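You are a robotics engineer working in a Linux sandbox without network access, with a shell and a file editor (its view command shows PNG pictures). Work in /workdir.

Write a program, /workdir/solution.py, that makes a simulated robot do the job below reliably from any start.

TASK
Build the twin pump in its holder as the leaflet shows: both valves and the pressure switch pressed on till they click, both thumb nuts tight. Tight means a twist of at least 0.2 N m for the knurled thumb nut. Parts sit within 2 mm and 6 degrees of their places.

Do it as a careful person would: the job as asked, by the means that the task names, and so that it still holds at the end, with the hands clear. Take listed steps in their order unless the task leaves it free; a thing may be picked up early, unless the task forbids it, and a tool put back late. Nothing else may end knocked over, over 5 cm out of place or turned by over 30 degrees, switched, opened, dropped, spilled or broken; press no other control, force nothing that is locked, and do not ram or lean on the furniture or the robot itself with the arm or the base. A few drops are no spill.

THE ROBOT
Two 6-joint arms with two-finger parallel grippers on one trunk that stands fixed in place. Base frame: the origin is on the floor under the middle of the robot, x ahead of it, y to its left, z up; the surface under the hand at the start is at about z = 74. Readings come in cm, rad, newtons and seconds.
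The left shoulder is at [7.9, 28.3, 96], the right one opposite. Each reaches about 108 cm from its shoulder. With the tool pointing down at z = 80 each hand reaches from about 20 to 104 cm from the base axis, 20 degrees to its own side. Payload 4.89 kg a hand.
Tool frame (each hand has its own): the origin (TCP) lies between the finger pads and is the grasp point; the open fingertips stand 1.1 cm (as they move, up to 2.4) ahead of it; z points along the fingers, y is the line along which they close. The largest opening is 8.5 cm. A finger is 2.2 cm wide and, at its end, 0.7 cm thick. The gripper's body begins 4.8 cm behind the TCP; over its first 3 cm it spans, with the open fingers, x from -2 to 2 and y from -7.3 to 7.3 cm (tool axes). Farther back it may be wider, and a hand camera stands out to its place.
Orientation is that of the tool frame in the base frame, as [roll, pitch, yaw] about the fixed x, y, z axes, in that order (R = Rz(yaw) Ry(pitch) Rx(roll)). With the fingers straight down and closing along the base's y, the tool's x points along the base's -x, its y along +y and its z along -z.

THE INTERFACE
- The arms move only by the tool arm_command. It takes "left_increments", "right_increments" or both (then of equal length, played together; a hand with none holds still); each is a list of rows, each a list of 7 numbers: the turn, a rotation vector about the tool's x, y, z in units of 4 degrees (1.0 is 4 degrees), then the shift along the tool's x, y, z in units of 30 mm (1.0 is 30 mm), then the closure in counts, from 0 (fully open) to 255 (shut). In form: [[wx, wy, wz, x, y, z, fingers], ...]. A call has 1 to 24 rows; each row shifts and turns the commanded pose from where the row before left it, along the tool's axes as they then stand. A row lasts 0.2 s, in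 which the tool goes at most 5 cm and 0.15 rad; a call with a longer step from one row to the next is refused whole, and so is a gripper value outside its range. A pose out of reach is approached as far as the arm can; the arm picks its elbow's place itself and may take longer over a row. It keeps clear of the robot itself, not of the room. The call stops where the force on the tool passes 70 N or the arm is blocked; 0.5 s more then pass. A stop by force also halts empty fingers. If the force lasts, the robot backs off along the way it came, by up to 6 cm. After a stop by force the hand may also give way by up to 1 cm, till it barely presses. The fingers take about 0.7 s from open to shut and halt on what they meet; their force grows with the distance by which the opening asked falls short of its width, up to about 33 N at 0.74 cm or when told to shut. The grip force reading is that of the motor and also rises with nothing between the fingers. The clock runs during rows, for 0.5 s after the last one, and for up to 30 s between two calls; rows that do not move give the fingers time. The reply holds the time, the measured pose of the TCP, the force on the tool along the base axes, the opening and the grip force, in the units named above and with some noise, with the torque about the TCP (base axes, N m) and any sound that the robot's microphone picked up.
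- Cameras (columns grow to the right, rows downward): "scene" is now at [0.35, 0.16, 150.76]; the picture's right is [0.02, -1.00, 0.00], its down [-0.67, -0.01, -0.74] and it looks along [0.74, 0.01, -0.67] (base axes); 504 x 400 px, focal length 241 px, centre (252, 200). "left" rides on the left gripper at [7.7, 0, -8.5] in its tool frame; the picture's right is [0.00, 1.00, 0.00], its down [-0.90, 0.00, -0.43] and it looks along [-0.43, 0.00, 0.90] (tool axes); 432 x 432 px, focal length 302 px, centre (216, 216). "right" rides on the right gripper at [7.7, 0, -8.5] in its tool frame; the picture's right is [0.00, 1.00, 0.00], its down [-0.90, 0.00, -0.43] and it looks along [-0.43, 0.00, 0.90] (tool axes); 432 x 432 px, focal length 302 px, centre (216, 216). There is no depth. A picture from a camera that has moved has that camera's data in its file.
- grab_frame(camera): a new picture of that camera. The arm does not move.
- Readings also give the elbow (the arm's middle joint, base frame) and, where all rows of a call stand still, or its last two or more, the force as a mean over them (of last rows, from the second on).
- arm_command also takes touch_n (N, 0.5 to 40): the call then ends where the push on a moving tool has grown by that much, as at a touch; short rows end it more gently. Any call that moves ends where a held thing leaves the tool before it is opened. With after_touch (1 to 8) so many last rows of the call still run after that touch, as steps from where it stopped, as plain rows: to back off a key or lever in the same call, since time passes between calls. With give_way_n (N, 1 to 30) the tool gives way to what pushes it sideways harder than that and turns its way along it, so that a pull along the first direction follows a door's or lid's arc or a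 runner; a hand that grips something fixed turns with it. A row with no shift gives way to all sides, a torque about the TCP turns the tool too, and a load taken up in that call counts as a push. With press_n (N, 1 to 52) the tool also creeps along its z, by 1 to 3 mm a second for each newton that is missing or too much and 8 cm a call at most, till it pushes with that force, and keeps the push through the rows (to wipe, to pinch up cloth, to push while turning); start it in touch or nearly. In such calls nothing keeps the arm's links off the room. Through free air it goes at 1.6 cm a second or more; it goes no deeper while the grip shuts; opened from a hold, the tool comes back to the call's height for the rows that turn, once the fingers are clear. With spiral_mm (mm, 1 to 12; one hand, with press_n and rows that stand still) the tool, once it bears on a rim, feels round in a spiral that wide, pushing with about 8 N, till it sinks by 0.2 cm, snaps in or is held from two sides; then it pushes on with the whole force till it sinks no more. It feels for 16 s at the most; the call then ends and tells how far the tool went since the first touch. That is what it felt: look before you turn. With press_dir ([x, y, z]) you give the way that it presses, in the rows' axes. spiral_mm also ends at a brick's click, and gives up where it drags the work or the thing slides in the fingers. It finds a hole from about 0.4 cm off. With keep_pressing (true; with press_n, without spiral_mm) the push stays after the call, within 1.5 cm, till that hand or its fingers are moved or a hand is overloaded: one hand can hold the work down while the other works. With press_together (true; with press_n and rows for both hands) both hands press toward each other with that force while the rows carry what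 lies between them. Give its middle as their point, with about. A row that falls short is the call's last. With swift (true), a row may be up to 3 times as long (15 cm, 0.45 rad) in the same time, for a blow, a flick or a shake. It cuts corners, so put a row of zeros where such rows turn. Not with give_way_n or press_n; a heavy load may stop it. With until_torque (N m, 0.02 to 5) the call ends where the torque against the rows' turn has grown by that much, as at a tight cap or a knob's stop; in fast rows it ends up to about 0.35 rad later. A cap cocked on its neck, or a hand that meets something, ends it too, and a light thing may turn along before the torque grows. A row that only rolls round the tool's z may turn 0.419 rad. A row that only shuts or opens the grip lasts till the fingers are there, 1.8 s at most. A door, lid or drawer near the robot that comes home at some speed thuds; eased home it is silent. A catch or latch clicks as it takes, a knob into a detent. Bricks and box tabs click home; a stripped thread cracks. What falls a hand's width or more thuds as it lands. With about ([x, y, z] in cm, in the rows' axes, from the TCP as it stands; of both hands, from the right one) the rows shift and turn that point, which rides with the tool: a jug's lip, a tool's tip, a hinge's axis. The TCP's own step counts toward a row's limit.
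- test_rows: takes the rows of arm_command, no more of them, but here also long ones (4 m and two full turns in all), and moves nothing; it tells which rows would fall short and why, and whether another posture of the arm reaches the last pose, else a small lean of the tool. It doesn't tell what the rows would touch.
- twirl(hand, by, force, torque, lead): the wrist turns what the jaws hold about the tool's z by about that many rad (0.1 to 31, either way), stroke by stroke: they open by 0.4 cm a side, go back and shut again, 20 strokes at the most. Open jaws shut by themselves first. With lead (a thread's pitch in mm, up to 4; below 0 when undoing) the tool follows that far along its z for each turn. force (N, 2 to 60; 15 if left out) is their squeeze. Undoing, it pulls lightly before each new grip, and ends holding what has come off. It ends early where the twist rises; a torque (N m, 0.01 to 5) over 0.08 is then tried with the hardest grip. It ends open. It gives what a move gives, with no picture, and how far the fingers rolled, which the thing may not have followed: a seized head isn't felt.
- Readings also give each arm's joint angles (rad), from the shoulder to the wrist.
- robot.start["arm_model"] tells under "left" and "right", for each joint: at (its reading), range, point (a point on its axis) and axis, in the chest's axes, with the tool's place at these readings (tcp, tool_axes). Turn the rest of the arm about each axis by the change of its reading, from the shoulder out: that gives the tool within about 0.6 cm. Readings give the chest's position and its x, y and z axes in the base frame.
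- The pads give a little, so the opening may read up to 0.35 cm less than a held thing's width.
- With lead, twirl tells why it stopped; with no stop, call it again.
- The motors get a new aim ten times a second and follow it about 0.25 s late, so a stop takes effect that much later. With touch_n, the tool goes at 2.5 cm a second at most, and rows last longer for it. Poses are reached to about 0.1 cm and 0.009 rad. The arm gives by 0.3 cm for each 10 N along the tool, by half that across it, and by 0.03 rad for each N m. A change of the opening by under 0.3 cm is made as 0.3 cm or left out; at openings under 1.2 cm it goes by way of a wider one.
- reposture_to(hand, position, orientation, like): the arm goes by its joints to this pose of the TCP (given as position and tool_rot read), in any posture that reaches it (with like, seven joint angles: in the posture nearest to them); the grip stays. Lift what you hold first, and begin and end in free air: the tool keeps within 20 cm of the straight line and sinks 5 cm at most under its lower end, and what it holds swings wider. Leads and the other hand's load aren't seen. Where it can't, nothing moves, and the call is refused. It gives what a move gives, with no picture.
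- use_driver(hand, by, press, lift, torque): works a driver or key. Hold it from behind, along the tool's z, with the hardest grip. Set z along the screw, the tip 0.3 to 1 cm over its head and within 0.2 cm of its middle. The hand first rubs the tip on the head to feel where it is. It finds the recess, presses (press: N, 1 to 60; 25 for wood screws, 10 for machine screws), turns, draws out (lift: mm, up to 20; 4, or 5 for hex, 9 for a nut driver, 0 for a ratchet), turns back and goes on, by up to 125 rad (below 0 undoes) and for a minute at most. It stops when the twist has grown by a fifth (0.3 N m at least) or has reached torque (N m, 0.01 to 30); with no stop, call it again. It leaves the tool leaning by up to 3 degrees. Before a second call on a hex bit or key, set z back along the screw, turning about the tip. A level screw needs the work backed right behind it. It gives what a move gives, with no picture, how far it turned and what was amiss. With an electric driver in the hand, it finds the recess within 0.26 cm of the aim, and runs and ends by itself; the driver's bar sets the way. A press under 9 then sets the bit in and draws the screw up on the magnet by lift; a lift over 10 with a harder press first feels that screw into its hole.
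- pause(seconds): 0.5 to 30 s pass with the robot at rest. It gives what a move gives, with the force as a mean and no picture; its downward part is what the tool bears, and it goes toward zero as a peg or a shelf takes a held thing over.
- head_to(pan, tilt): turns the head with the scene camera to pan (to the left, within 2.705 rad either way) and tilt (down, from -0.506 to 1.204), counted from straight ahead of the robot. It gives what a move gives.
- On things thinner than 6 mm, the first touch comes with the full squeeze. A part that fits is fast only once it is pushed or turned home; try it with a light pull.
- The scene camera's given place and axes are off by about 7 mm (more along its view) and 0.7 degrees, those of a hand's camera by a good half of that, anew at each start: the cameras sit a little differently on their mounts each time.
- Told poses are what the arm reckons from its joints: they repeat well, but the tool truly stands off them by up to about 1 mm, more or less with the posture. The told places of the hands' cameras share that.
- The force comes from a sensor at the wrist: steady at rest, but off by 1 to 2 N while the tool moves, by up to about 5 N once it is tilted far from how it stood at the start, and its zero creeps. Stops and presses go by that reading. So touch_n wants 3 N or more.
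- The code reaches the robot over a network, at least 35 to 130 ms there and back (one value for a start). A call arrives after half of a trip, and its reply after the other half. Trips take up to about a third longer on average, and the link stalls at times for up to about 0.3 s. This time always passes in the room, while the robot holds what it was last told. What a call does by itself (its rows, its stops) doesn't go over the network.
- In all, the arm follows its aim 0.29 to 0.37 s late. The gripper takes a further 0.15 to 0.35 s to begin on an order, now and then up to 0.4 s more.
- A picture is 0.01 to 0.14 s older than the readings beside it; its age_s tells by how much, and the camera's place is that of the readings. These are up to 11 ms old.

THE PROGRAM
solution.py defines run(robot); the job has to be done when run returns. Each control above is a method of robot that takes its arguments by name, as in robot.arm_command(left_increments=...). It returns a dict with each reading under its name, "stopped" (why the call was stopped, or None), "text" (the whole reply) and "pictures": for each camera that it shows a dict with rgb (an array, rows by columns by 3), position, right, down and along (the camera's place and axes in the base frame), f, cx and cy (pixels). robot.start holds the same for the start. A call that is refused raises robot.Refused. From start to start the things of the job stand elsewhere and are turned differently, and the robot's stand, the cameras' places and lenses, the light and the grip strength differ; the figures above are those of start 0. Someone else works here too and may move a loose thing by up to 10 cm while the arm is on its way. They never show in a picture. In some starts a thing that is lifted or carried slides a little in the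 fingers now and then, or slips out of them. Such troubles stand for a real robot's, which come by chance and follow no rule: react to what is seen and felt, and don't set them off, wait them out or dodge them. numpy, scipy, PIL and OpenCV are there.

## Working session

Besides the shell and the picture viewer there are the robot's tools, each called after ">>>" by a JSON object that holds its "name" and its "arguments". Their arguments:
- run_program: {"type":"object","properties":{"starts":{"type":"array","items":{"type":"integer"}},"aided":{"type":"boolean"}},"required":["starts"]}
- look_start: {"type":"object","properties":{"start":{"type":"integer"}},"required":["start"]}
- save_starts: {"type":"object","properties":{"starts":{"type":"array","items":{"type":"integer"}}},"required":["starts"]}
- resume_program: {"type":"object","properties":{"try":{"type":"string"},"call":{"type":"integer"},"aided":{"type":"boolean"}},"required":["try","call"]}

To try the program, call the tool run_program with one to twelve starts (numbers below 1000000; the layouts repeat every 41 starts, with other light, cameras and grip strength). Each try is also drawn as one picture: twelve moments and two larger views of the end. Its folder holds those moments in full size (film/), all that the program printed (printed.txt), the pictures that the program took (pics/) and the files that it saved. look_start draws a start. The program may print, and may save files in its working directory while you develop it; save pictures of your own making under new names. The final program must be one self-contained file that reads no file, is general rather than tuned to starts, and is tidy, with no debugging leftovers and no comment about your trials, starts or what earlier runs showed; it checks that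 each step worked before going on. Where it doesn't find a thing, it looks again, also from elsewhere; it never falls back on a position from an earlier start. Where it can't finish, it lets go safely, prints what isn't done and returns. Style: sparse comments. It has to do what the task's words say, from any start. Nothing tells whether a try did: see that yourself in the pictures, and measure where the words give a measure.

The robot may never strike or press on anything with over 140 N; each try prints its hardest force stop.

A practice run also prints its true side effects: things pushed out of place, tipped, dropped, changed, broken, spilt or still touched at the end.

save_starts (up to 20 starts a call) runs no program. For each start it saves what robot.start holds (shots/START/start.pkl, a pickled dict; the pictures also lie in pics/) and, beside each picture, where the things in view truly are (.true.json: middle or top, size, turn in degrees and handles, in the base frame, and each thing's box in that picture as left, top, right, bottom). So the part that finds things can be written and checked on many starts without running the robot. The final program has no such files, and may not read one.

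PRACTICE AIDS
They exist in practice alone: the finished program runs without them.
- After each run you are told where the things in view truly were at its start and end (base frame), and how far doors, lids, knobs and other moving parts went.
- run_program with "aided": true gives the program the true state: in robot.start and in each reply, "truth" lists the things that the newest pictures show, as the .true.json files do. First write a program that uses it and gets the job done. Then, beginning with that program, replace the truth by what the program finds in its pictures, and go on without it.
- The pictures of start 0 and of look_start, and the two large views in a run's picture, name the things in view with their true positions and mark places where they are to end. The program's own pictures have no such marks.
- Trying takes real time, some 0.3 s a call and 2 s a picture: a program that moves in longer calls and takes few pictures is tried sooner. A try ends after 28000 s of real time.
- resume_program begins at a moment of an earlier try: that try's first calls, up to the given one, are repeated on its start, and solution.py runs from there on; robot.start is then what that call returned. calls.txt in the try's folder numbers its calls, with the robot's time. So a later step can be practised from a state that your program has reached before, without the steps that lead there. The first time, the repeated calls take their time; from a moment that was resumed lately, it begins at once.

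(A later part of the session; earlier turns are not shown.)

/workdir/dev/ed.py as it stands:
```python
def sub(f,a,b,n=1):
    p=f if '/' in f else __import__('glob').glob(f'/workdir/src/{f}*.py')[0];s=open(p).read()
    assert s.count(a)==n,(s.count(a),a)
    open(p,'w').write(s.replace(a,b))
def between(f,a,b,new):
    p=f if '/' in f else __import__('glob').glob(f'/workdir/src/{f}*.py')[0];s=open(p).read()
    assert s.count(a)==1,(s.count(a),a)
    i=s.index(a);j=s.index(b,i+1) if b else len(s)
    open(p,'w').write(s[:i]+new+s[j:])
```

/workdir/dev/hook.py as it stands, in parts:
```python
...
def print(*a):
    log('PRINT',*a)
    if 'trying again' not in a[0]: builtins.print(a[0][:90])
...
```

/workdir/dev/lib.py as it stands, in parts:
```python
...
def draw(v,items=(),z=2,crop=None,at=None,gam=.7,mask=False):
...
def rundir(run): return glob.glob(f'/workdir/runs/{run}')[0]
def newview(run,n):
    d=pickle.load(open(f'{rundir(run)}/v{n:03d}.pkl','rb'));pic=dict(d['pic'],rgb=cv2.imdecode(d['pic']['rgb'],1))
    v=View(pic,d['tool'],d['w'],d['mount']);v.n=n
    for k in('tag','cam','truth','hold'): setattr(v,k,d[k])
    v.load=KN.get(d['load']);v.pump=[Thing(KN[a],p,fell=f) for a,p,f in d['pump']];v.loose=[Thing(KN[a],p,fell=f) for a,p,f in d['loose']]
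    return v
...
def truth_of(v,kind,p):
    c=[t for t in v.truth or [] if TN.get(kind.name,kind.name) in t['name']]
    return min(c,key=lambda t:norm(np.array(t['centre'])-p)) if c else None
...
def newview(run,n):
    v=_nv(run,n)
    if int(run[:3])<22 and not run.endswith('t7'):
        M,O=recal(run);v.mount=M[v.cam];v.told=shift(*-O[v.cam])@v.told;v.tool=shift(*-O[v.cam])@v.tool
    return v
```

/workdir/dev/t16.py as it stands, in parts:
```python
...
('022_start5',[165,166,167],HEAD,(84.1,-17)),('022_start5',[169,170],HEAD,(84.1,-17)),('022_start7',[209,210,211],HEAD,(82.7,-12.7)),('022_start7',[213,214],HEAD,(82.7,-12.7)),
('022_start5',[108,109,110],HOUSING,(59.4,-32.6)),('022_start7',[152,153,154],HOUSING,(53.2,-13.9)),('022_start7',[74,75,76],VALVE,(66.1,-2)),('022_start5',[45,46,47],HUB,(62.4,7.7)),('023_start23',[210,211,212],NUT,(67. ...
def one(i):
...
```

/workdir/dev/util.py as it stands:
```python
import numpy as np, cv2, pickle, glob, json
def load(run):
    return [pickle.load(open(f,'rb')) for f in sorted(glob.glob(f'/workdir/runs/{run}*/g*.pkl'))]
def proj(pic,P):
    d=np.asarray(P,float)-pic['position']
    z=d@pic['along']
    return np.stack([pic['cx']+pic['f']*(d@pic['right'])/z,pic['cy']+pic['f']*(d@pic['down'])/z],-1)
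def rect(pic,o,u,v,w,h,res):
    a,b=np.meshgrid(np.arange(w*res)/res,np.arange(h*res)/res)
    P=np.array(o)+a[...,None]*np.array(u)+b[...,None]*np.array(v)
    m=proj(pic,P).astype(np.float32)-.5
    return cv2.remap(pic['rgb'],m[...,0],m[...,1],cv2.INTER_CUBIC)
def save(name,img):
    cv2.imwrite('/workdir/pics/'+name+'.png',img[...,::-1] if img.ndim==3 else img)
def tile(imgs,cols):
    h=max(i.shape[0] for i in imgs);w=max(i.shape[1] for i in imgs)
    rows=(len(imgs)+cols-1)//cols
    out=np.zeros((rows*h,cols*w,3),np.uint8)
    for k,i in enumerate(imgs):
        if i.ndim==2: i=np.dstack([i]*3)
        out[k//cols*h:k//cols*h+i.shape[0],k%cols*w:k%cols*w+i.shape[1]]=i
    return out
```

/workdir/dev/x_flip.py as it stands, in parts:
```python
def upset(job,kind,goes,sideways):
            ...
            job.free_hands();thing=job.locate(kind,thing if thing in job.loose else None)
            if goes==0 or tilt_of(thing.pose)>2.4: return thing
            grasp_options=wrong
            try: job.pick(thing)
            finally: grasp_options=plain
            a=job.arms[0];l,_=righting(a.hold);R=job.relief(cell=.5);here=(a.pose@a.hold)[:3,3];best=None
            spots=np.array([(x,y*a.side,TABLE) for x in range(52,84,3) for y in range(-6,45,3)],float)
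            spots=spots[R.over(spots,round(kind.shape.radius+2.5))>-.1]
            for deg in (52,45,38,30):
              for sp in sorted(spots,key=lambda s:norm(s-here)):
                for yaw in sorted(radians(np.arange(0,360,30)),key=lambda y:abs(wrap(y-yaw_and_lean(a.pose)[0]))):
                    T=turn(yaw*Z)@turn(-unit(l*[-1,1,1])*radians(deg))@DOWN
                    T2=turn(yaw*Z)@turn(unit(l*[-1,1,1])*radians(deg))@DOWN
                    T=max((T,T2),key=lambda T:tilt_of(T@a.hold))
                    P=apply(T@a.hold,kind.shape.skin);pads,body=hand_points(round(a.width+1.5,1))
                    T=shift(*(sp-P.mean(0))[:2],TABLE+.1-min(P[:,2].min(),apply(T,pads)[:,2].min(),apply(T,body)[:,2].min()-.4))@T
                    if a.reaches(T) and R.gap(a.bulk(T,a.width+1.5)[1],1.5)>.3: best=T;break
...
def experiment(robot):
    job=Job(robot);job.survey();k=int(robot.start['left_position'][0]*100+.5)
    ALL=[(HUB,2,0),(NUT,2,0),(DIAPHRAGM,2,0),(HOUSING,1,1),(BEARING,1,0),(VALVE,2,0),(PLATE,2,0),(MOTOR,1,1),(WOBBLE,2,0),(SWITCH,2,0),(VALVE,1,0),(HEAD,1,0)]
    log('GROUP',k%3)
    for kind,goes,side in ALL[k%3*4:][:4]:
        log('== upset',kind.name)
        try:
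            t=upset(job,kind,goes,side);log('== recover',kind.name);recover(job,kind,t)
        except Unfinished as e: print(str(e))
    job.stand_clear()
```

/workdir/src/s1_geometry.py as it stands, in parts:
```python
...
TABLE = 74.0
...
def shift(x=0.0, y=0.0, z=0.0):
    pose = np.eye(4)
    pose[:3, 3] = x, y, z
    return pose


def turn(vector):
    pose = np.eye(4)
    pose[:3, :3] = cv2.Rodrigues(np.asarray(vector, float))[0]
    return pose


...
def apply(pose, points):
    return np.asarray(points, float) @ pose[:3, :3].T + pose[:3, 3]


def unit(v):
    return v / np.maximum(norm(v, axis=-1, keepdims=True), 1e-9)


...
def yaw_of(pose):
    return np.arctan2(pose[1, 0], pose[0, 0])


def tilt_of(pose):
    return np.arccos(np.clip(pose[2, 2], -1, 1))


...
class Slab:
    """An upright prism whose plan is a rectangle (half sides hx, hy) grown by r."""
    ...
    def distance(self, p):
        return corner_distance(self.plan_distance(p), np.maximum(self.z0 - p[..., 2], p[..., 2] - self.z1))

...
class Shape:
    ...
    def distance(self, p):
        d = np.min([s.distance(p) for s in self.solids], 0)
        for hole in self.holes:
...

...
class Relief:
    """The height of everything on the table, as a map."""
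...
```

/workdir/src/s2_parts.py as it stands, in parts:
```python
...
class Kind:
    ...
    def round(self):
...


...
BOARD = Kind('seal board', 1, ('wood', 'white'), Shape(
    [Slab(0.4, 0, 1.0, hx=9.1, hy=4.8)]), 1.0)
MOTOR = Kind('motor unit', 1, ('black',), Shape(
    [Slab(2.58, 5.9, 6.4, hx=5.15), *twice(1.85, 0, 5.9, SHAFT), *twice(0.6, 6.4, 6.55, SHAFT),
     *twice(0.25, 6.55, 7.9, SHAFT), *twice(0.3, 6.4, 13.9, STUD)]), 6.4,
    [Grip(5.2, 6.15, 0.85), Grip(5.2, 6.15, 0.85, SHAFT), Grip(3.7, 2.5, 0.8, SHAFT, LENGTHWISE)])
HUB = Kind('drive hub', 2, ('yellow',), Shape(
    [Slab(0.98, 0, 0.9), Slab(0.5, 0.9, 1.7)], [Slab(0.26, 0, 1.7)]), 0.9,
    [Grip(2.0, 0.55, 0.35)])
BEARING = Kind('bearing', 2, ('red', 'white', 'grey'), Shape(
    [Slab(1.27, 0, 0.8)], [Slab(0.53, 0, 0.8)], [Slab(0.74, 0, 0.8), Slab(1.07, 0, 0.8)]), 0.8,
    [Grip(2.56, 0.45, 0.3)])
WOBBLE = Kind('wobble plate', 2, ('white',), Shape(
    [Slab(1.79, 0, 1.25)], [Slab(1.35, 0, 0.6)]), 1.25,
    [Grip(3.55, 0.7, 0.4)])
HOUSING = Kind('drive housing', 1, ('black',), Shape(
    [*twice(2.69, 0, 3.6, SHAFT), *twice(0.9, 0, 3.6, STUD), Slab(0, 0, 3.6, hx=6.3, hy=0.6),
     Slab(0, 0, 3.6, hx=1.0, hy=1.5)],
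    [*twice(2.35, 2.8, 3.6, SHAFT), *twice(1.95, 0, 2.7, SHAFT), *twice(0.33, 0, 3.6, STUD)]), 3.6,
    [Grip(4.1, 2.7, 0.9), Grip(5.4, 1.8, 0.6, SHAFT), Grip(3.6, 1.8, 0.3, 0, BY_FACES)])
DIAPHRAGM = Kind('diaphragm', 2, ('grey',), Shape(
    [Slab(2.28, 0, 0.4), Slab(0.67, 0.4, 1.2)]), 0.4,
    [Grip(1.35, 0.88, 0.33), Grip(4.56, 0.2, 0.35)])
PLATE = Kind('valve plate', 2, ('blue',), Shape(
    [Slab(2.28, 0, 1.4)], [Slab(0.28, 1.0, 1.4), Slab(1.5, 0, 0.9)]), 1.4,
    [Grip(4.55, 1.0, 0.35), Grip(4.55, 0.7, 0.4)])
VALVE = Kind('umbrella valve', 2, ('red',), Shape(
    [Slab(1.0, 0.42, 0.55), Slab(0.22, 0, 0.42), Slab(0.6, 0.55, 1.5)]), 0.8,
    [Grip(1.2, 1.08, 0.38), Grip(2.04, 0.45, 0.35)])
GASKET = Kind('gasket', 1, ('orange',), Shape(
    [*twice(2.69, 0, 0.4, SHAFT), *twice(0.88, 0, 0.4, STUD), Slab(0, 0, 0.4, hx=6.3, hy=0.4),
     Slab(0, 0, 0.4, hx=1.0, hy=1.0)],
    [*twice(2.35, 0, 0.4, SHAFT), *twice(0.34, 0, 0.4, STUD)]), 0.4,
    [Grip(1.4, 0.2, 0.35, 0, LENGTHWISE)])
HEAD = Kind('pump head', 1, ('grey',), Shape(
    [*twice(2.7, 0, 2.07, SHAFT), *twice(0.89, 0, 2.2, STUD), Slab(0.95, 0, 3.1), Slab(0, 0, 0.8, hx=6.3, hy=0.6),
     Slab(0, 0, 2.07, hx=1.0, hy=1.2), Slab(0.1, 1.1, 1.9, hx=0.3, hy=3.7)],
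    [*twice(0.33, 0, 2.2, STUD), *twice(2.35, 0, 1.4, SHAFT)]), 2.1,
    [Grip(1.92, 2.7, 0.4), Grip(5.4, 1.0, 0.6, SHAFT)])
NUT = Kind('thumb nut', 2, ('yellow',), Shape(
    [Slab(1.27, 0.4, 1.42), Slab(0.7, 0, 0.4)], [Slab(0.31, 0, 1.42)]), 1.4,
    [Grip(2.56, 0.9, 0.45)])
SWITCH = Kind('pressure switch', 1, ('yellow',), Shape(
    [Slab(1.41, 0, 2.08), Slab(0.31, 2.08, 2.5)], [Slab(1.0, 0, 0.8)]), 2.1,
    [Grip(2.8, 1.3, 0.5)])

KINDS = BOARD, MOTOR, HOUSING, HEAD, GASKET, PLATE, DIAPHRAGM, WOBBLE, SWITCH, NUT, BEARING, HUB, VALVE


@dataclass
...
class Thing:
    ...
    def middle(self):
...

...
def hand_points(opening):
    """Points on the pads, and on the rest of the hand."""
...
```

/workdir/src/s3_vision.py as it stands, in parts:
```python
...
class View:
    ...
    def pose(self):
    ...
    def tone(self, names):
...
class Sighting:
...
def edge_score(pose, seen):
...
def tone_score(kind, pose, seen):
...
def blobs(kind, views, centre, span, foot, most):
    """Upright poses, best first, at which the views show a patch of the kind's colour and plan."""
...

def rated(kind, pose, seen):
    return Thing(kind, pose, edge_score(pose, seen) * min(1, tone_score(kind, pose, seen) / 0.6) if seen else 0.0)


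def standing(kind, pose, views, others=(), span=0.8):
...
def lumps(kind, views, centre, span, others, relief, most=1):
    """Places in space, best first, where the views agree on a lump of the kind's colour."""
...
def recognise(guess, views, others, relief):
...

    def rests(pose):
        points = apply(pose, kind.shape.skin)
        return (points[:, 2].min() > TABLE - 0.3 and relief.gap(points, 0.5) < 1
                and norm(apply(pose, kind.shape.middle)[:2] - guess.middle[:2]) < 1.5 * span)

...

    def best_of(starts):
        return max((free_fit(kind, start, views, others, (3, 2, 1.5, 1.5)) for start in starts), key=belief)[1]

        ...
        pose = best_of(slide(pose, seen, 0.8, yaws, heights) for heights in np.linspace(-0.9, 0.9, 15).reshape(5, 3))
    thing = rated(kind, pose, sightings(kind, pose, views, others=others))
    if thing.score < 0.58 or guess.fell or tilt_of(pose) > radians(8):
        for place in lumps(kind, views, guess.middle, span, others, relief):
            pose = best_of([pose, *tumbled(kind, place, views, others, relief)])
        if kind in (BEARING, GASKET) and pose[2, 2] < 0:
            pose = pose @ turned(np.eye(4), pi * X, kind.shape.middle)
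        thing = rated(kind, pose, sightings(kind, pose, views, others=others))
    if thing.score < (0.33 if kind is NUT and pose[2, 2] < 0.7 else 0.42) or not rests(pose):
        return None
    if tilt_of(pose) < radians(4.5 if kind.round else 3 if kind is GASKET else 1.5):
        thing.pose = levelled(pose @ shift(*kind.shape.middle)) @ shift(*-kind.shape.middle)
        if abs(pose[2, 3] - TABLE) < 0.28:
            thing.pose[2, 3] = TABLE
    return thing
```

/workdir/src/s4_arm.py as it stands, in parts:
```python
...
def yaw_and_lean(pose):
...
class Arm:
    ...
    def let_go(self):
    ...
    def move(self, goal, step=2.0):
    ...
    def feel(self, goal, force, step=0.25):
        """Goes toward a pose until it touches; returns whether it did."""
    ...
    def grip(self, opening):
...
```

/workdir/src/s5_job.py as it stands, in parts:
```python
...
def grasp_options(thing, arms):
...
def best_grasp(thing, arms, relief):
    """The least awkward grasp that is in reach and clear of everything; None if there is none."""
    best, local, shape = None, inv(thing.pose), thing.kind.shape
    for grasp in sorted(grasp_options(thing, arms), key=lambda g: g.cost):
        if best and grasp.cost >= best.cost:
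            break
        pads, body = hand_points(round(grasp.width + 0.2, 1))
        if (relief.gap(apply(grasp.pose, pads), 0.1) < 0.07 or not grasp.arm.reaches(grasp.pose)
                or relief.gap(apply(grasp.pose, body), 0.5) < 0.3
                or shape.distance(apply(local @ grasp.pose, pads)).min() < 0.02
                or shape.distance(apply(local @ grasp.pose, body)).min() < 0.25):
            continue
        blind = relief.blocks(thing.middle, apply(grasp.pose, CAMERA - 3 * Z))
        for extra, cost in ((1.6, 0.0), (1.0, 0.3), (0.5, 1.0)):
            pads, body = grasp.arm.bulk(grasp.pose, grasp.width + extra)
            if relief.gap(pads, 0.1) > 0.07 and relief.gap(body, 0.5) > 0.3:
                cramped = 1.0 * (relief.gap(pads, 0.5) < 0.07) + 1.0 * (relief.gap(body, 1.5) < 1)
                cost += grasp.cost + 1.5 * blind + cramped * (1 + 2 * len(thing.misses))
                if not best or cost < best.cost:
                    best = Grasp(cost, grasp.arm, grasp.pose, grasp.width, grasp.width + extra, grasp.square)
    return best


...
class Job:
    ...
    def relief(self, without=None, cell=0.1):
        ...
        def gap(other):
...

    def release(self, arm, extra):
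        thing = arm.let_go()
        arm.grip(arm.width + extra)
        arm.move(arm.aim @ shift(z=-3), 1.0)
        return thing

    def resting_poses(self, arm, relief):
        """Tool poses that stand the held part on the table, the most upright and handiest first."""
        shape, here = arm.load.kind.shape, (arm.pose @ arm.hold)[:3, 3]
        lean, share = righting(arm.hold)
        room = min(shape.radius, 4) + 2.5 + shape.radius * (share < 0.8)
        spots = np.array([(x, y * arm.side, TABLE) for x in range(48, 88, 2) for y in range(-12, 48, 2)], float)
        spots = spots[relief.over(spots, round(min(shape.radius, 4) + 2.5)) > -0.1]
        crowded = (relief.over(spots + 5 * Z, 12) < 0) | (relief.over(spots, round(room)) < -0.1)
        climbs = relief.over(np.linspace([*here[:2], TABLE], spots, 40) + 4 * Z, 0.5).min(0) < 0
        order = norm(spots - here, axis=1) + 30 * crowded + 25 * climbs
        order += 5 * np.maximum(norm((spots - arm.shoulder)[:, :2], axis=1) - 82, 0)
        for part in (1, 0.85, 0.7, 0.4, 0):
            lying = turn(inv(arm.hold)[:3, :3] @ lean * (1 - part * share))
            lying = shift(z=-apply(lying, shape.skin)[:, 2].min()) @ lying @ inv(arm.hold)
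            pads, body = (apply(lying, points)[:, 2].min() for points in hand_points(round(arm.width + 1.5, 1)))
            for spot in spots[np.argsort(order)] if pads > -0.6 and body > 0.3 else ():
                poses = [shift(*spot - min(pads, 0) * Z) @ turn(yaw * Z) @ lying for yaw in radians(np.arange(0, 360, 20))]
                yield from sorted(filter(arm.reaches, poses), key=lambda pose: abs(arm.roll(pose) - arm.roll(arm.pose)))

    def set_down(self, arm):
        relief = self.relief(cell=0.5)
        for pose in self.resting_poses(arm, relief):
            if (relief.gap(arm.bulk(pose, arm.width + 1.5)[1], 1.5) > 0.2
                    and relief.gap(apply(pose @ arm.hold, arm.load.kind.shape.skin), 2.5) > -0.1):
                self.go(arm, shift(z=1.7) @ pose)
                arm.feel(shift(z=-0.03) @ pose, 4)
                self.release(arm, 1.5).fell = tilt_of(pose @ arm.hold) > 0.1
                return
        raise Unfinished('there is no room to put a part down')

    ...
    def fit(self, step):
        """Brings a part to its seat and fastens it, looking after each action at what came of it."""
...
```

```bash
cd /workdir/dev && cat > e.py <<'EOF'
from ed import *
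sub('s5',"""    def release(self, arm, extra):
        thing = arm.let_go()
        arm.grip(arm.width + extra)
        arm.move(arm.aim @ shift(z=-3), 1.0)
""","""    def release(self, arm, extra):
        thing = arm.let_go()
        arm.grip(arm.width + extra)
        arm.move(arm.aim @ shift(z=-3 if thing.kind.round or arm.aim[2, 2] < -0.9 else -7), 1.0)
""")
sub('s5',"""        for part in (1, 0.85, 0.7, 0.4, 0):
            lying = turn(inv(arm.hold)[:3, :3] @ lean * (1 - part * share))
""","""        for part in (1, 0.85, 0.7, 0.4, 0):
            tilt = norm(lean) * (1 - part * share)
            if arm.load.kind in DRUMS and radians(50) < tilt < pi / 2:
                tilt = pi / 2
            lying = turn(inv(arm.hold)[:3, :3] @ unit(lean) * tilt)
""")
sub('s2',"""KINDS = BOARD, MOTOR, HOUSING, HEAD, GASKET, PLATE, DIAPHRAGM, WOBBLE, SWITCH, NUT, BEARING, HUB, VALVE
""","""KINDS = BOARD, MOTOR, HOUSING, HEAD, GASKET, PLATE, DIAPHRAGM, WOBBLE, SWITCH, NUT, BEARING, HUB, VALVE
DRUMS = HUB, WOBBLE, PLATE, NUT, SWITCH  # these can stand on their sides
""")
sub('s3',"""def rated(kind, pose, seen):
    return Thing(kind, pose, edge_score(pose, seen) * min(1, tone_score(kind, pose, seen) / 0.6) if seen else 0.0)
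""","""def rated(kind, pose, seen):
    enough = 0.35 if kind is MOTOR else 0.6
    return Thing(kind, pose, edge_score(pose, seen) * min(1, tone_score(kind, pose, seen) / enough) if seen else 0.0)
""")
sub('./x_flip.py',"for deg in (52,45,38,30):","for deg in ([90-np.degrees(norm(l))] if kind in(NUT,HOUSING) and norm(l)<1.2 else [])+[52,45,38,30]:")
sub('./x_flip.py',"ALL=[(HUB,2,0),(NUT,2,0),(DIAPHRAGM,2,0),(HOUSING,1,1),(BEARING,1,0),(VALVE,2,0),(PLATE,2,0),(MOTOR,1,1),(WOBBLE,2,0),(SWITCH,2,0),(VALVE,1,0),(HEAD,1,0)]",
"ALL=[(HOUSING,2,0),(NUT,2,0),(GASKET,1,0),(MOTOR,1,1),(MOTOR,1,1),(NUT,2,0),(WOBBLE,2,0),(HOUSING,2,0),(HOUSING,2,0),(WOBBLE,2,0),(HUB,3,0),(MOTOR,1,1)]")
EOF
python3 e.py; cd ..; dev/mk dev/x_flip.py; python3 -c "import solution"
```

```text
(no output)
```

>>> {"name": "run_program", "arguments": {"starts": [5,10,21], "aided": true}}

```text
start 5: the program ran to its end; ended at 1056 s after 481 calls; force stops 0; side effects: none; picture: runs/026_start5/film.png
truly, at the start (base frame, cm): twin motor unit middle [77.0, 37.6, 80.9], turned -42.0 degrees; brass drive hub middle [68.4, 5.1, 74.8], turned -152.0 degrees; hub bearing middle [64.3, 26.7, 74.4], turned 155.0 degrees; wobble plate middle [93.0, 27.0, 74.8], turned -9.0 degrees; twin pump diaphragm middle [62.2, -3.7, 74.6], turned -170.0 degrees; valve plate middle [56.1, -12.8, 74.7], turned 31.0 degrees; brass drive hub middle [86.8, 4.9, 74.8], turned 52.0 degrees; hub bearing middle [92.9, 7.6, 74.4], turned -170.0 degrees; wobble plate middle [55.7, 7.8, 74.8], turned 170.0 degrees; twin pump diaphragm middle [79.3, -0.1, 74.6], turned -132.0 degrees; valve plate middle [88.5, -1.1, 74.7], turned -89.0 degrees; drive housing middle [62.7, -29.1, 75.8], turned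 -138.0 degrees; head gasket middle [93.0, -25.2, 75.9], turned -90.0 degrees; twin pump head middle [77.7, -28.3, 75.6], turned -103.0 degrees; knurled thumb nut middle [58.1, 14.8, 74.7], turned -78.0 degrees; umbrella valve middle [88.0, -28.2, 75.3], turned -90.0 degrees
truly, at the end (base frame, cm): twin motor unit middle [77.1, 41.2, 76.7], turned -30.0 degrees; wobble plate middle [93.0, 27.0, 74.8], turned -9.0 degrees; twin pump diaphragm middle [62.2, -3.7, 74.6], turned -170.0 degrees; valve plate middle [56.1, -12.8, 74.7], turned 31.0 degrees; wobble plate middle [55.7, 7.8, 74.8], turned 170.0 degrees; twin pump diaphragm middle [79.3, -0.1, 74.6], turned -132.0 degrees; valve plate middle [88.5, -1.1, 74.7], turned -89.0 degrees; drive housing middle [69.4, -34.2, 76.7], turned -29.0 degrees; head gasket middle [48.6, -27.0, 74.2], turned -90.0 degrees; twin pump head middle [78.0, -22.2, 75.6], turned -100.0 degrees; umbrella valve middle [90.7, -44.3, 74.8], turned -136.0 degrees; knurled thumb nut middle [58.1, 14.8, 74.7], turned -78.0 degrees; umbrella valve middle [88.0, -28.2, 75.3], turned -90.0 degrees; knurled thumb nut middle [53.9, 0.1, 74.7], turned -161.0 degrees; pressure switch middle [79.2, 7.8, 75.3], turned -106.0 degrees
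no motor unit was found

start 10: the program ran to its end; ended at 913 s after 376 calls; force stops 0; side effects: none; picture: runs/026_start10/film.png
truly, at the start (base frame, cm): twin motor unit middle [83.5, 28.0, 80.9], turned 127.0 degrees; hub bearing middle [84.3, 3.0, 74.4], turned 112.0 degrees; wobble plate middle [76.0, -0.5, 74.8], turned -162.0 degrees; twin pump diaphragm middle [57.8, 5.6, 74.6], turned -82.0 degrees; valve plate middle [64.7, 12.4, 74.7], turned 92.0 degrees; brass drive hub middle [62.1, -1.6, 74.8], turned 31.0 degrees; hub bearing middle [72.7, 19.1, 74.4], turned -170.0 degrees; wobble plate middle [80.8, 14.2, 74.8], turned 54.0 degrees; twin pump diaphragm middle [47.5, 13.9, 74.6], turned 141.0 degrees; valve plate middle [62.2, -10.4, 74.7], turned -87.0 degrees; drive housing middle [55.6, -22.0, 75.8], turned -23.0 degrees; head gasket middle [88.1, -36.4, 75.9], turned -82.0 degrees; twin pump head middle [72.7, -46.0, 75.6], turned 99.0 degrees; knurled thumb nut middle [69.4, -24.8, 74.7], turned -122.0 degrees; umbrella valve middle [72.3, -32.0, 74.8], turned 74.0 degrees; knurled thumb nut middle [96.2, -40.5, 74.7], turned 155.0 degrees
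truly, at the end (base frame, cm): twin motor unit middle [80.2, 21.6, 80.9], turned 161.0 degrees; brass drive hub middle [76.7, -6.4, 74.8], turned -72.0 degrees; hub bearing middle [84.3, 3.0, 74.4], turned 112.0 degrees; wobble plate middle [74.2, 4.0, 74.8], turned 24.0 degrees; twin pump diaphragm middle [57.8, 5.6, 74.6], turned -82.0 degrees; valve plate middle [64.7, 12.4, 74.7], turned 92.0 degrees; wobble plate middle [80.8, 14.2, 74.8], turned 54.0 degrees; twin pump diaphragm middle [47.5, 13.9, 74.6], turned 141.0 degrees; valve plate middle [62.2, -10.4, 74.7], turned -87.0 degrees; drive housing middle [51.3, -32.8, 76.7], turned 62.0 degrees; head gasket middle [88.1, -36.4, 75.9], turned -82.0 degrees; twin pump head middle [72.7, -46.0, 75.6], turned 99.0 degrees; umbrella valve middle [92.3, -18.0, 74.8], turned 66.0 degrees; umbrella valve middle [72.3, -32.0, 74.8], turned 74.0 degrees; knurled thumb nut middle [96.2, -40.5, 74.7], turned 155.0 degrees; pressure switch middle [82.7, -22.0, 75.3], turned -61.0 degrees

start 21: the program ran to its end; ended at 1251 s after 581 calls; force stops 0; side effects: none; picture: runs/026_start21/film.png
truly, at the start (base frame, cm): twin motor unit middle [91.0, 30.1, 80.9], turned -93.0 degrees; brass drive hub middle [72.8, -6.5, 74.8], turned 153.0 degrees; hub bearing middle [93.1, 17.1, 74.4], turned 29.0 degrees; wobble plate middle [69.4, 16.0, 74.8], turned 128.0 degrees; twin pump diaphragm middle [77.2, 43.9, 74.6], turned 52.0 degrees; valve plate middle [63.1, 7.4, 74.7], turned -12.0 degrees; hub bearing middle [72.3, 30.1, 74.4], turned -8.0 degrees; wobble plate middle [87.7, 8.7, 74.8], turned 20.0 degrees; twin pump diaphragm middle [60.3, 46.0, 74.6], turned -168.0 degrees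; valve plate middle [76.4, 5.7, 74.7], turned -18.0 degrees; drive housing middle [56.2, -11.4, 75.8], turned 149.0 degrees; head gasket middle [94.6, -20.1, 75.9], turned -86.0 degrees; twin pump head middle [73.0, -22.2, 75.6], turned -92.0 degrees; umbrella valve middle [82.5, 7.5, 74.8], turned -75.0 degrees; knurled thumb nut middle [67.4, 36.2, 74.7], turned -34.0 degrees; umbrella valve middle [69.2, -36.0, 74.8], turned -64.0 degrees
truly, at the end (base frame, cm): twin motor unit middle [60.5, 27.0, 76.7], turned -90.0 degrees; wobble plate middle [69.9, 19.9, 74.7], turned 89.0 degrees; twin pump diaphragm middle [77.2, 43.9, 74.6], turned 52.0 degrees; valve plate middle [59.8, 12.0, 74.7], turned -8.0 degrees; brass drive hub middle [83.5, 45.1, 74.8], turned -158.0 degrees; twin pump diaphragm middle [60.3, 46.0, 74.6], turned -168.0 degrees; valve plate middle [76.4, 5.7, 74.7], turned -18.0 degrees; drive housing middle [59.9, -4.5, 76.7], turned 57.0 degrees; head gasket middle [94.6, -20.1, 75.9], turned -86.0 degrees; twin pump head middle [73.0, -22.2, 75.6], turned -92.0 degrees; umbrella valve middle [69.2, -36.0, 74.8], turned -64.0 degrees
no motor unit was found
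```

```bash
cd /workdir; dev/rec 026
```

```text
## 026_start10
motor unit: 36:t0(0) g[18,0] 40:t82(83) || g[0,-22] d[0,55] 45:t82(83) g[0,-22] d[0,55] 49:t82(83) g[0,-22] d[0,55] 53:t81(83) g[0,-21] d[0,55] 57:None(83) 62:t82(83) g[0,-22] d[0,55] 67:t0(0) OK
thumb nut: 69:t0(0) g[0,54] 73:t91(90) g[-9,46] 78:t179 || g[-1,-43] d[0,48] 83:t91(90) g[3,-25] d[0,55] 88:t0(0) OK
wobble plate: 91:t0(0) g[0,54] 95:t180(180) || g[0,-42] d[0,48] 100:t90(90) g[14,-41] d[0,48] 105:t0(0) OK
drive housing: 107:t0(0) g[0,54] 111:t91(90) NOGRASP <there was no room to take it> 114:t91(90) NOGRASP <there was no room to take it> 116:t90(90) NOGRASP <there was no room to take it> 118:t90(90) NOGRASP <there was no room to take it> || NOGRASP <there was no room to take it> 120:t90(90) NOGRASP <there was no room to take it> 122:t90(90) NOGRASP <there was no room to take it> 124:t90(90) NOGRASP <there was no room to take it> 126:t90(90) NOGRASP <there was no room to take it> 128:t90(90) NOGRASP <there was no room to take it> 130:t90(90) NOGRASP <there was no room to take it> 132:t90(90) NOGRASP <there was no room to take it> NOT
## 026_start21
drive housing: 36:t0(0) g[0,54] 40:t90(90) NOGRASP 43:t0(0) g[0,54] g[0,54] d[0,54] <there was no room to take it> 47:t90(90) NOGRASP <there was no room to take it> 49:t90(90) NOGRASP <there was no room to take it> 51:t90(90) NOGRASP <there was no room to take it> || NOGRASP <there was no room to take it> 53:t90(90) NOGRASP <there was no room to take it> 55:t90(90) NOGRASP <there was no room to take it> 57:t90(90) NOGRASP <there was no room to take it> 59:t90(90) NOGRASP <there was no room to take it> 61:t90(90) NOGRASP <there was no room to take it> 63:t90(90) NOGRASP <there was no room to take it> 65:t90(90) NOGRASP <there was no room to take it> NOT
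wobble plate: 67:t0(0) g[0,54] 71:t180(180) || g[0,-42] d[0,48] 76:t89(90) g[3,53] d[0,-36] 81:t0(180) g[0,0] d[0,0] 85:t0 g[0,0] d[0,0] 89:t0 g[0,0] d[0,0] 93:t0(180) g[0,0] d[0,0] 97:t0 g[0,0] d[0,0] 101:t0 g[0,0] NOT
drive hub: d[0,0] 105:t0(0) g[0,54] 109:t90(90) g[4,30] 114:t179 || g[0,-47] d[0,42] 119:None(90) 125:t87(90) g[6,-33] d[0,38] 130:t0(0) OK
motor unit: 133:t0(0) g[18,0] 137:None(83) 143:None(83) 146:None(83) 149:None(83) 200:None(83) <1243#580 PRINT no motor unit was found>
## /026_start5
drive housing: 36:t0(0) g[0,54] 40:t90(90) NOGRASP 43:t0(0) g[0,54] g[0,54] d[0,54] <there was no room to take it> 47:t90(90) NOGRASP <there was no room to take it> 49:t90(90) NOGRASP <there was no room to take it> 51:t90(90) NOGRASP <there was no room to take it> || NOGRASP <there was no room to take it> 53:t90(90) NOGRASP <there was no room to take it> 55:t90(90) NOGRASP <there was no room to take it> 57:t90(90) NOGRASP <there was no room to take it> 59:t90(90) NOGRASP <there was no room to take it> 61:t90(90) NOGRASP <there was no room to take it> 63:t90(90) NOGRASP <there was no room to take it> 65:t90(90) NOGRASP <there was no room to take it> NOT
thumb nut: 67:t0(0) g[0,54] 71:t48(46) g[4,54] 76:t179(180) || g[1,-42] d[0,48] 81:t92(90) g[-2,-44] d[0,41] 86:t0(0) OK
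gasket: 89:t0(0) g[0,-42] 93:t0(0) || OK
motor unit: 96:t0(0) g[18,0] 100:None(83) 106:None(83) 109:None(83) 112:None(83) 163:None(83) 166:None(83) 169:None(83) 196:None(83) <1046#480 PRINT no motor unit was found>
```

```bash
cd /workdir && dev/lg 026_start10 150 | sed -n '/recover motor/,/RECOVERED/p' | grep -v held | head -24; cd dev; cat > d.py <<'EOF'
from lib import *
class Rb: start=pickle.load(open('/workdir/shots/0/start.pkl','rb'))
arms=[Arm(Rb,'left'),Arm(Rb,'right')]
R=Relief([],np.full((2,2),TABLE,np.float32))
t=Thing(HOUSING,shift(65,-30,76.69)@turn(pi/2*X))
n=0
for g in sorted(grasp_options(t,arms),key=lambda g:g.cost):
    if g.width!=3.6: continue
    pads,body=hand_points(round(g.width+.2,1));L=inv(t.pose)@g.pose
    n+=1
    if n%150==1: print(round(g.cost,1),np.degrees(yaw_and_lean(g.pose)[1]).round(),L[:3,3],R.gap(apply(g.pose,pads),.1).round(2),R.gap(apply(g.pose,body),.5).round(2),t.kind.shape.distance(apply(L,pads)).min().round(2),t.kind.shape.distance(apply(L,body)).min().round(2))
print(n)
EOF
python3 d.py
```

```text
194#97 == recover motor unit
194#97 grasp motor unit left c13.0 [78.59 26.71 77.6] y-120.1 l[0.2 -22.4] open5.3 CROOKED
226#108 set down [74.91 16.32 81.52] y-110.4 l[0.1 55.]
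234#112 seen [45, 46] motor unit [80.27 22.92 75.77] y162.4 t81.9 s0.46 TRUE [82.4, 29.7] 73.3 y163 t83
234#112 grasp motor unit left c13.0 [78.41 26.34 77.61] y-107.6 l[0.2 -21.9] open5.3 CROOKED
260#122 set down [74.82 16.36 81.59] y-110.1 l[0.4 55.]
269#127 seen [49, 50] motor unit [80.29 22.91 75.73] y162.3 t81.8 s0.47 TRUE [82.4, 29.7] 73.3 y163 t83
269#127 grasp motor unit left c13.0 [78.44 26.33 77.57] y-107.7 l[0.2 -21.8] open5.3 CROOKED
294#137 set down [75.01 16.46 81.68] y-109.8 l[-0.1 55.]
302#141 seen [53, 54] motor unit [80.38 22.97 75.65] y161.9 t81.3 s0.47 TRUE [82.5, 29.7] 73.3 y162 t83
302#141 grasp motor unit left c13.0 [78.55 26.38 77.52] y-108.1 l[0. -21.3] open5.3 CROOKED
328#151 set down [74.96 16.4 81.58] y-109.7 l[0.1 55.1]
336#155 seen [57, 58] motor unit None TRUE [82.6, 29.4] 73.3 y161 t83
353#162 found 59 61 
365#168 seen [62, 63, 64] motor unit fell [80.23 22.69 75.86] y161.2 t82.4 s0.49 TRUE [82.6, 29.4] 73.3 y161 t83
365#168 grasp motor unit left c13.0 [78.46 26.16 77.69] y-108.8 l[-0.2 -22.4] open5.3 CROOKED
396#179 set down [74.98 16.28 81.15] y-109.7 l[0.1 54.8]
403#183 seen [67, 68] motor unit [80.18 21.54 74.] y161.2 t0.0 s0.64 TRUE [80.2, 21.6] 74.0 y161 t0
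403#183 RECOVERED motor unit 5
14.5 [ 12. -55.   0.] [-1.292  0.939  2.319] 1.0 -0.62 -0.31 -0.33
15.8 [16. 30.  0.] [1.102 1.208 2.319] 0.78 2.35 -0.37 -0.24
16.2 [  5. -30.   0.] [-1.138  1.271  1.976] 1.23 2.99 -0.25 -0.26
16.4 [  6. -18.  -0.] [-0.516  1.588  1.976] 1.54 3.43 -0.17 -0.16
16.7 [ -0. -30.   0.] [-0.537  1.629  1.8  ] 1.82 3.65 0.1 0.1
16.8 [  6. -18.  -0.] [0.15  1.805 1.976] 1.76 3.65 -0.09 -0.06
17.0 [ 10. -36.   0.] [-1.532  0.917  2.149] 0.73 2.32 -0.3 -0.25
17.2 [ 14. -49.  -0.] [-1.165  1.52   2.412] 1.41 1.18 -0.34 -0.28
17.3 [ -0. -54.   0.] [-1.564  0.704  1.8  ] 1.18 -0.35 0.1 0.1
17.4 [ 16. -37.   0.] [-1.74   1.204  2.449] 0.85 2.34 -0.36 -0.32
17.5 [-12.  55.  -0.] [-1.934  0.54   2.412] 0.6 1.76 -0.36 -0.34
17.6 [  6. -18.  -0.] [-0.608  1.872  2.007] 1.83 3.71 -0.16 -0.09
17.8 [ 0. 48.  0.] [-0.78   1.644  1.8  ] 2.01 3.49 0.1 0.1
17.8 [-0. 42.  0.] [0.603 1.716 1.8  ] 1.99 3.61 0.1 0.1
17.9 [-10. -36.   0.] [1.207 1.661 2.236] 1.47 3.07 -0.31 -0.32
18.0 [ 5. 42. -0.] [1.577 1.229 2.007] 1.31 2.87 -0.28 -0.24
18.1 [-6. 18. -0.] [-0.941  1.764  2.007] 1.72 3.61 -0.2 -0.2
18.3 [-4. 54.  0.] [-1.181  1.723  2.007] 2.04 3.33 -0.24 -0.23
18.3 [ 12. -12.   0.] [0.282 2.039 2.212] 1.8 3.63 -0.2 0.21
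18.5 [ 0. 36.  0.] [-1.447  1.396  1.8  ] 1.61 3.35 0.1 0.1
18.5 [0. 6. 0.] [-0.555  1.932  1.8  ] 2.26 4.27 0.1 0.1
18.6 [-6. 12.  0.] [0.347 1.634 1.624] 1.63 3.55 -0.07 0.05
18.7 [-12.  -6.   0.] [0.575 2.122 2.261] 1.96 3.79 -0.33 -0.15
18.8 [-12. -12.   0.] [-0.258  2.154  2.236] 1.92 3.74 -0.19 0.32
19.0 [ -0. -18.   0.] [-1.314  1.78   1.8  ] 1.99 3.95 0.1 0.1
19.0 [ -0. -30.   0.] [-0.383  2.064  1.8  ] 2.25 4.08 0.1 0.1
19.1 [-0.  6.  0.] [0.58  2.171 1.8  ] 2.5 4.51 0.1 0.1
19.3 [  0. -18.   0.] [1.277 1.666 1.8  ] 1.87 3.84 0.1 0.1
19.4 [6. 6. 0.] [-0.523  1.624  1.624] 1.69 3.63 -0.08 0.07
19.6 [ 5. 48.  0.] [2.109 0.957 2.032] 1.14 2.58 -0.27 -0.32
19.8 [ 0. 30.  0.] [-0.503  2.272  1.8  ] 2.46 4.29 0.1 0.1
20.0 [ 5. 48. -0.] [-1.552  1.397  1.581] 1.58 3.02 -0.13 0.01
20.4 [ -5. -48.   0.] [-1.552  1.397  1.581] 1.58 1.53 -0.13 0.01
20.7 [-6. -0.  0.] [0.35  1.968 1.593] 2.14 4.06 -0.12 -0.09
20.9 [  5. -30.  -0.] [1.287 1.53  1.593] 1.49 3.25 -0.15 -0.16
21.1 [-6. -6. -0.] [-0.579  2.158  1.568] 2.23 4.16 -0.15 -0.06
21.4 [-11. -30.   0.] [-0.215  1.773  1.451] 1.53 3.2 -0.14 -0.08
21.5 [ 6. 24.  0.] [-0.21   2.192  1.581] 2.13 3.97 -0.11 -0.1
21.8 [ 11. -30.   0.] [1.124 1.248 1.451] 1.0 2.68 -0.16 -0.13
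22.1 [  4. -54.  -0.] [1.58  1.58  1.568] 1.9 0.41 -0.15 0.05
22.4 [ 9. 48.  0.] [-1.673  1.035  1.388] 1.06 2.43 -0.13 -0.13
22.7 [-12.  -6.  -0.] [0.146 1.962 1.388] 1.8 3.63 -0.14 0.14
23.0 [ -9. -48.   0.] [-0.97   1.816  1.388] 1.84 1.76 -0.14 -0.15
23.1 [-18. -12.   0.] [-0.674  1.489  1.281] 1.05 2.76 -0.17 0.06
23.4 [12. 18. -0.] [0.031 2.169 1.364] 1.9 3.69 -0.15 0.11
23.6 [ 10. -42.   0.] [1.114 1.76  1.364] 1.67 2.99 -0.15 -0.1
23.7 [-17. -18.  -0.] [-0.582  1.79   1.188] 1.32 3.0 -0.17 0.12
24.0 [11. 30.  0.] [-1.692  1.53   1.339] 1.28 2.96 -0.16 -0.13
24.3 [16. 30. -0.] [-0.638  1.805  1.188] 1.38 2.95 -0.17 -0.11
24.6 [-14.  49.  -0.] [1.633 0.999 1.188] 0.89 2.18 -0.18 -0.19
25.0 [-18.   6.  -0.] [0.557 1.949 1.151] 1.58 3.29 -0.18 -0.13
25.2 [18. 12. -0.] [-0.757  1.88   1.151] 1.44 3.15 -0.18 0.05
25.5 [15. 43.  0.] [-1.856  1.015  1.151] 0.77 2.17 -0.22 -0.28
25.8 [-18.  -0.   0.] [-0.7    1.997  1.151] 1.72 3.42 -0.18 -0.06
26.3 [-17.  18.  -0.] [-0.014  2.224  1.114] 1.76 3.44 -0.22 0.24
8120
```

```bash
cd /workdir/dev; cat > d.py <<'EOF'
from lib import *
ims=[]
for run,ns in [('026_start5',[100,101,102]),('026_start21',[137,138,139]),('025_start4',[97,98,99]),('026_start10',[57,58])]:
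    k=MOTOR;V=[newview(run,n) for n in ns];G=np.load(rundir(run)+'/ground.npy')
    oth=[x for x in V[0].pump+V[0].loose if not(x.kind is k)];R=Relief(oth,G);g=[x for x in V[0].loose if x.kind is k][0]
    t=truth_of(V[0],k,g.middle);print(run,g.middle,t['centre'],t['yaw'])
    L=lumps(k,V,g.middle,10.2,oth,R,3);print(L)
    for l in L: print([(b[:3,3],round(np.degrees(yaw_of(b)))) for b in blobs(k,V,l,(14,14),l[2]-k.face,2)])
    v=V[0];ims+=[draw(v,z=1),(np.dstack([v.tone(['black']),v.tone(['wood']),v.tone(['yellow'])])*255).astype('uint8')]
save('t',tile(ims,4))
EOF
python3 d.py
```

```text
026_start5 [76.693 40.36  78.103] [77.1, 41.2, 76.7] -30.0
[array([72.793, 42.46 , 76.6  ]), array([84.793, 31.66 , 87.7  ]), array([67.993, 31.66 , 88.   ])]
[(array([76.293, 39.71 , 70.2  ]), 150), (array([74.043, 40.96 , 70.2  ]), 150)]
[(array([85.293, 31.41 , 81.3  ]), 50), (array([87.543, 32.66 , 81.3  ]), 45)]
[(array([68.493, 30.16 , 81.6  ]), 155), (array([71.243, 28.91 , 81.6  ]), 155)]
026_start21 [59.602 27.017 78.144] [60.5, 27.0, 76.7] -90.0
[array([58.702, 26.717, 76.6  ])]
[(array([58.952, 27.217, 70.2  ]), 95), (array([57.452, 25.217, 70.2  ]), 130)]
025_start4 [48.534 45.925 81.186] [50.8, 52.1, 76.7] -18.0
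[array([50.334, 50.425, 77.5  ]), array([39.534, 54.925, 88.   ]), array([38.934, 43.225, 87.1  ])]
[(array([50.084, 49.925, 71.1  ]), 160), (array([47.584, 50.425, 71.1  ]), 165)]
[(array([43.784, 62.425, 81.6  ]), 10), (array([39.784, 57.175, 81.6  ]), 125)]
[(array([44.684, 56.975, 80.7  ]), 0), (array([42.184, 56.975, 80.7  ]), 0)]
026_start10 [80.21  22.505 81.516] [82.6, 29.4, 76.7] 161.0
[array([82.61 , 27.905, 76.   ]), array([89.21 , 15.005, 87.7  ])]
[(array([82.11 , 27.655, 69.6  ]), 160), (array([79.61 , 28.155, 69.6  ]), 165)]
[(array([96.21 , 23.755, 81.3  ]), 85), (array([95.21 , 21.255, 81.3  ]), 85)]
```

View /workdir/pics/t.png

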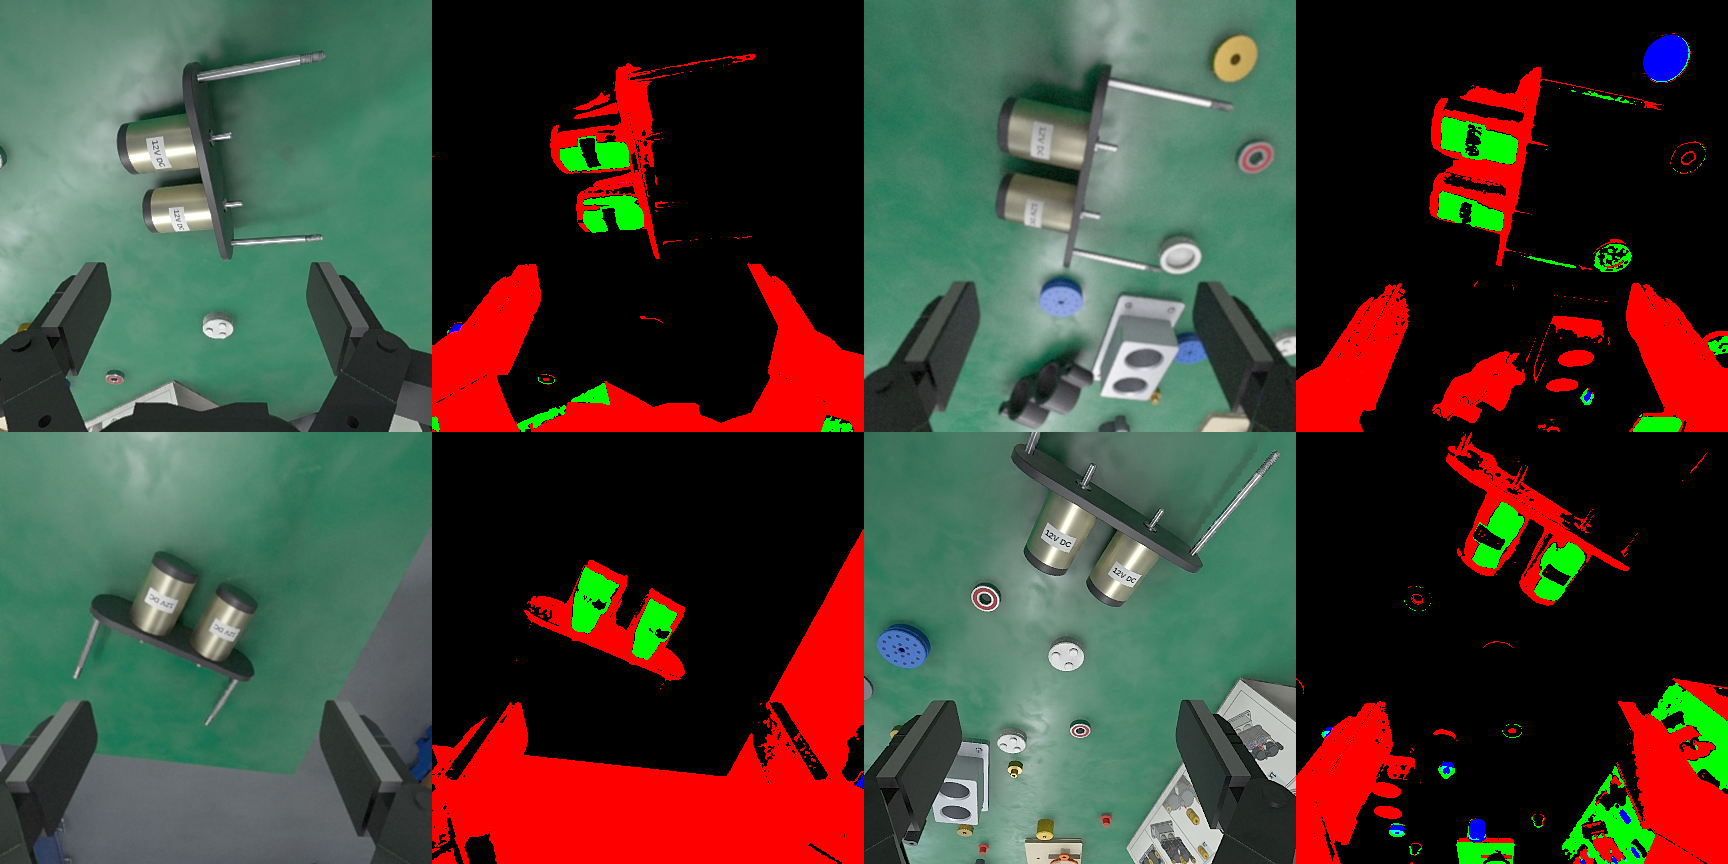

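```bash
cd /workdir/dev && cat > e.py <<'EOF'
from ed import *
sub('s3',"(0.33 if kind is NUT and pose[2, 2] < 0.7 else 0.42)","(0.32 if kind in (NUT, MOTOR) and abs(pose[2, 2]) < 0.7 else 0.42)")
sub('s5',"""        pads, body = hand_points(round(grasp.width + 0.2, 1))
""","""        pads, body = hand_points(round(grasp.width + 0.2, 1))[0], hand_points(round(grasp.width + 0.6, 1))[1]
""")
sub('s5',"""                arm.feel(shift(z=-0.03) @ pose, 4)
                self.release(arm, 1.5).fell = tilt_of(pose @ arm.hold) > 0.1
""","""                depth, force = (0.15, 20) if arm.load.kind is MOTOR else (0.03, 4)
                arm.feel(shift(z=-depth) @ pose, force)
                self.release(arm, 1.0 if arm.load.kind is MOTOR else 1.5).fell = True
""")
sub('s2',"[Slab(1.79, 0, 1.25)], [Slab(1.35, 0, 0.6)]), 1.25,","[Slab(1.79, 0, 1.25), Slab(0.01, 1.25, 1.5)], [Slab(1.35, 0, 0.6)]), 1.25,")
between('s3',"    def rests(pose):","    def best_of(starts):",'''    def unrest(pose):
        """Over 1 where a thing cannot lie so: in the table, in the air or far away."""
        points = apply(pose, kind.shape.skin)
        far = norm(apply(pose, kind.shape.middle)[:2] - guess.middle[:2]) > 1.5 * span
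        return max((TABLE - 0.1 - points[:, 2].min()) / 0.2, relief.gap(points, 0.5), 0.15, 2 * far)

    def belief(fit):
        support, change, doubt = fit[0], inv(guess.pose) @ fit[1], unrest(fit[1])
        surprise = doubt if guess.fell else 0.2 * min(abs(change[2, 3]) + tilt_of(change), 1)
        return doubt < 1, support - abs(support) * min(surprise, 0.35)

''')
sub('s3',"or not rests(pose):","or unrest(pose) > 1:")
sub('./t16.py',"('023_start23',[210,211,212],NUT,(67.2,7.4))]","('023_start23',[210,211,212],NUT,(67.2,7.4)),('026_start5',[100,101,102],MOTOR,(77,41)),('026_start21',[137,138,139],MOTOR,(60,27)),('025_start4',[97,98,99],MOTOR,(49,47)),('026_start10',[57,58],MOTOR,(80,24)),('026_start21',[81,82],WOBBLE,(70,20)),('026_start21',[85,86],WOBBLE,(70,20)),('026_start21',[76,77,78],WOBBLE,(70,20)),('025_start21',[113,114,115],SWITCH,(78,-2))]")
EOF
python3 e.py; ./lg 026_start21 130 | grep "seen \[76\|seen \[81"; ./lg 025_start21 130 | grep "seen \[113";  python3 t16.py 11 12 13 14 15 16 17 18 19
```

```text
525#194 seen [76, 77, 78] wobble plate fell [69.05 19.09 75.86] y135.6 t88.8 s0.55 TRUE [69.3, 19.4] 73.7 y135 t90
554#208 seen [81, 82] wobble plate [70.12 19.92 74.37] y109.0 t0.0 s0.74 TRUE [70.0, 19.9] 74.0 y111 t180
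630#315 seen [113, 114, 115] pressure switch fell [76.66 11.83 75.59] y159.7 t91.4 s0.50 TRUE [76.9, 12.7] 73.8 y160 t90
023_start23 [210, 211, 212] thumb nut (array([67.22,  7.39, 74.68]), 178, np.float64(0.66)) 2.0
026_start5 [100, 101, 102] motor unit (array([77.07, 41.11, 76.75]), 83, np.float64(0.49)) 6.8
026_start21 [137, 138, 139] motor unit (array([60.41, 26.97, 76.6 ]), 84, np.float64(0.4)) 6.2
026_start10 [57, 58] motor unit (array([82.31, 29.38, 77.7 ]), 73, np.float64(0.35)) 4.2
026_start21 [81, 82] wobble plate (array([70.11, 19.93, 74.89]), 179, np.float64(0.72)) 1.0
025_start4 [97, 98, 99] motor unit (array([50.55, 51.53, 76.52]), 92, np.float64(0.36)) 7.1
026_start21 [85, 86] wobble plate (array([70.05, 19.9 , 74.86]), 179, np.float64(0.75)) 1.1
025_start21 [113, 114, 115] pressure switch None 0.1
026_start21 [76, 77, 78] wobble plate (array([69.57, 19.63, 75.88]), 89, np.float64(0.56)) 1.5
```

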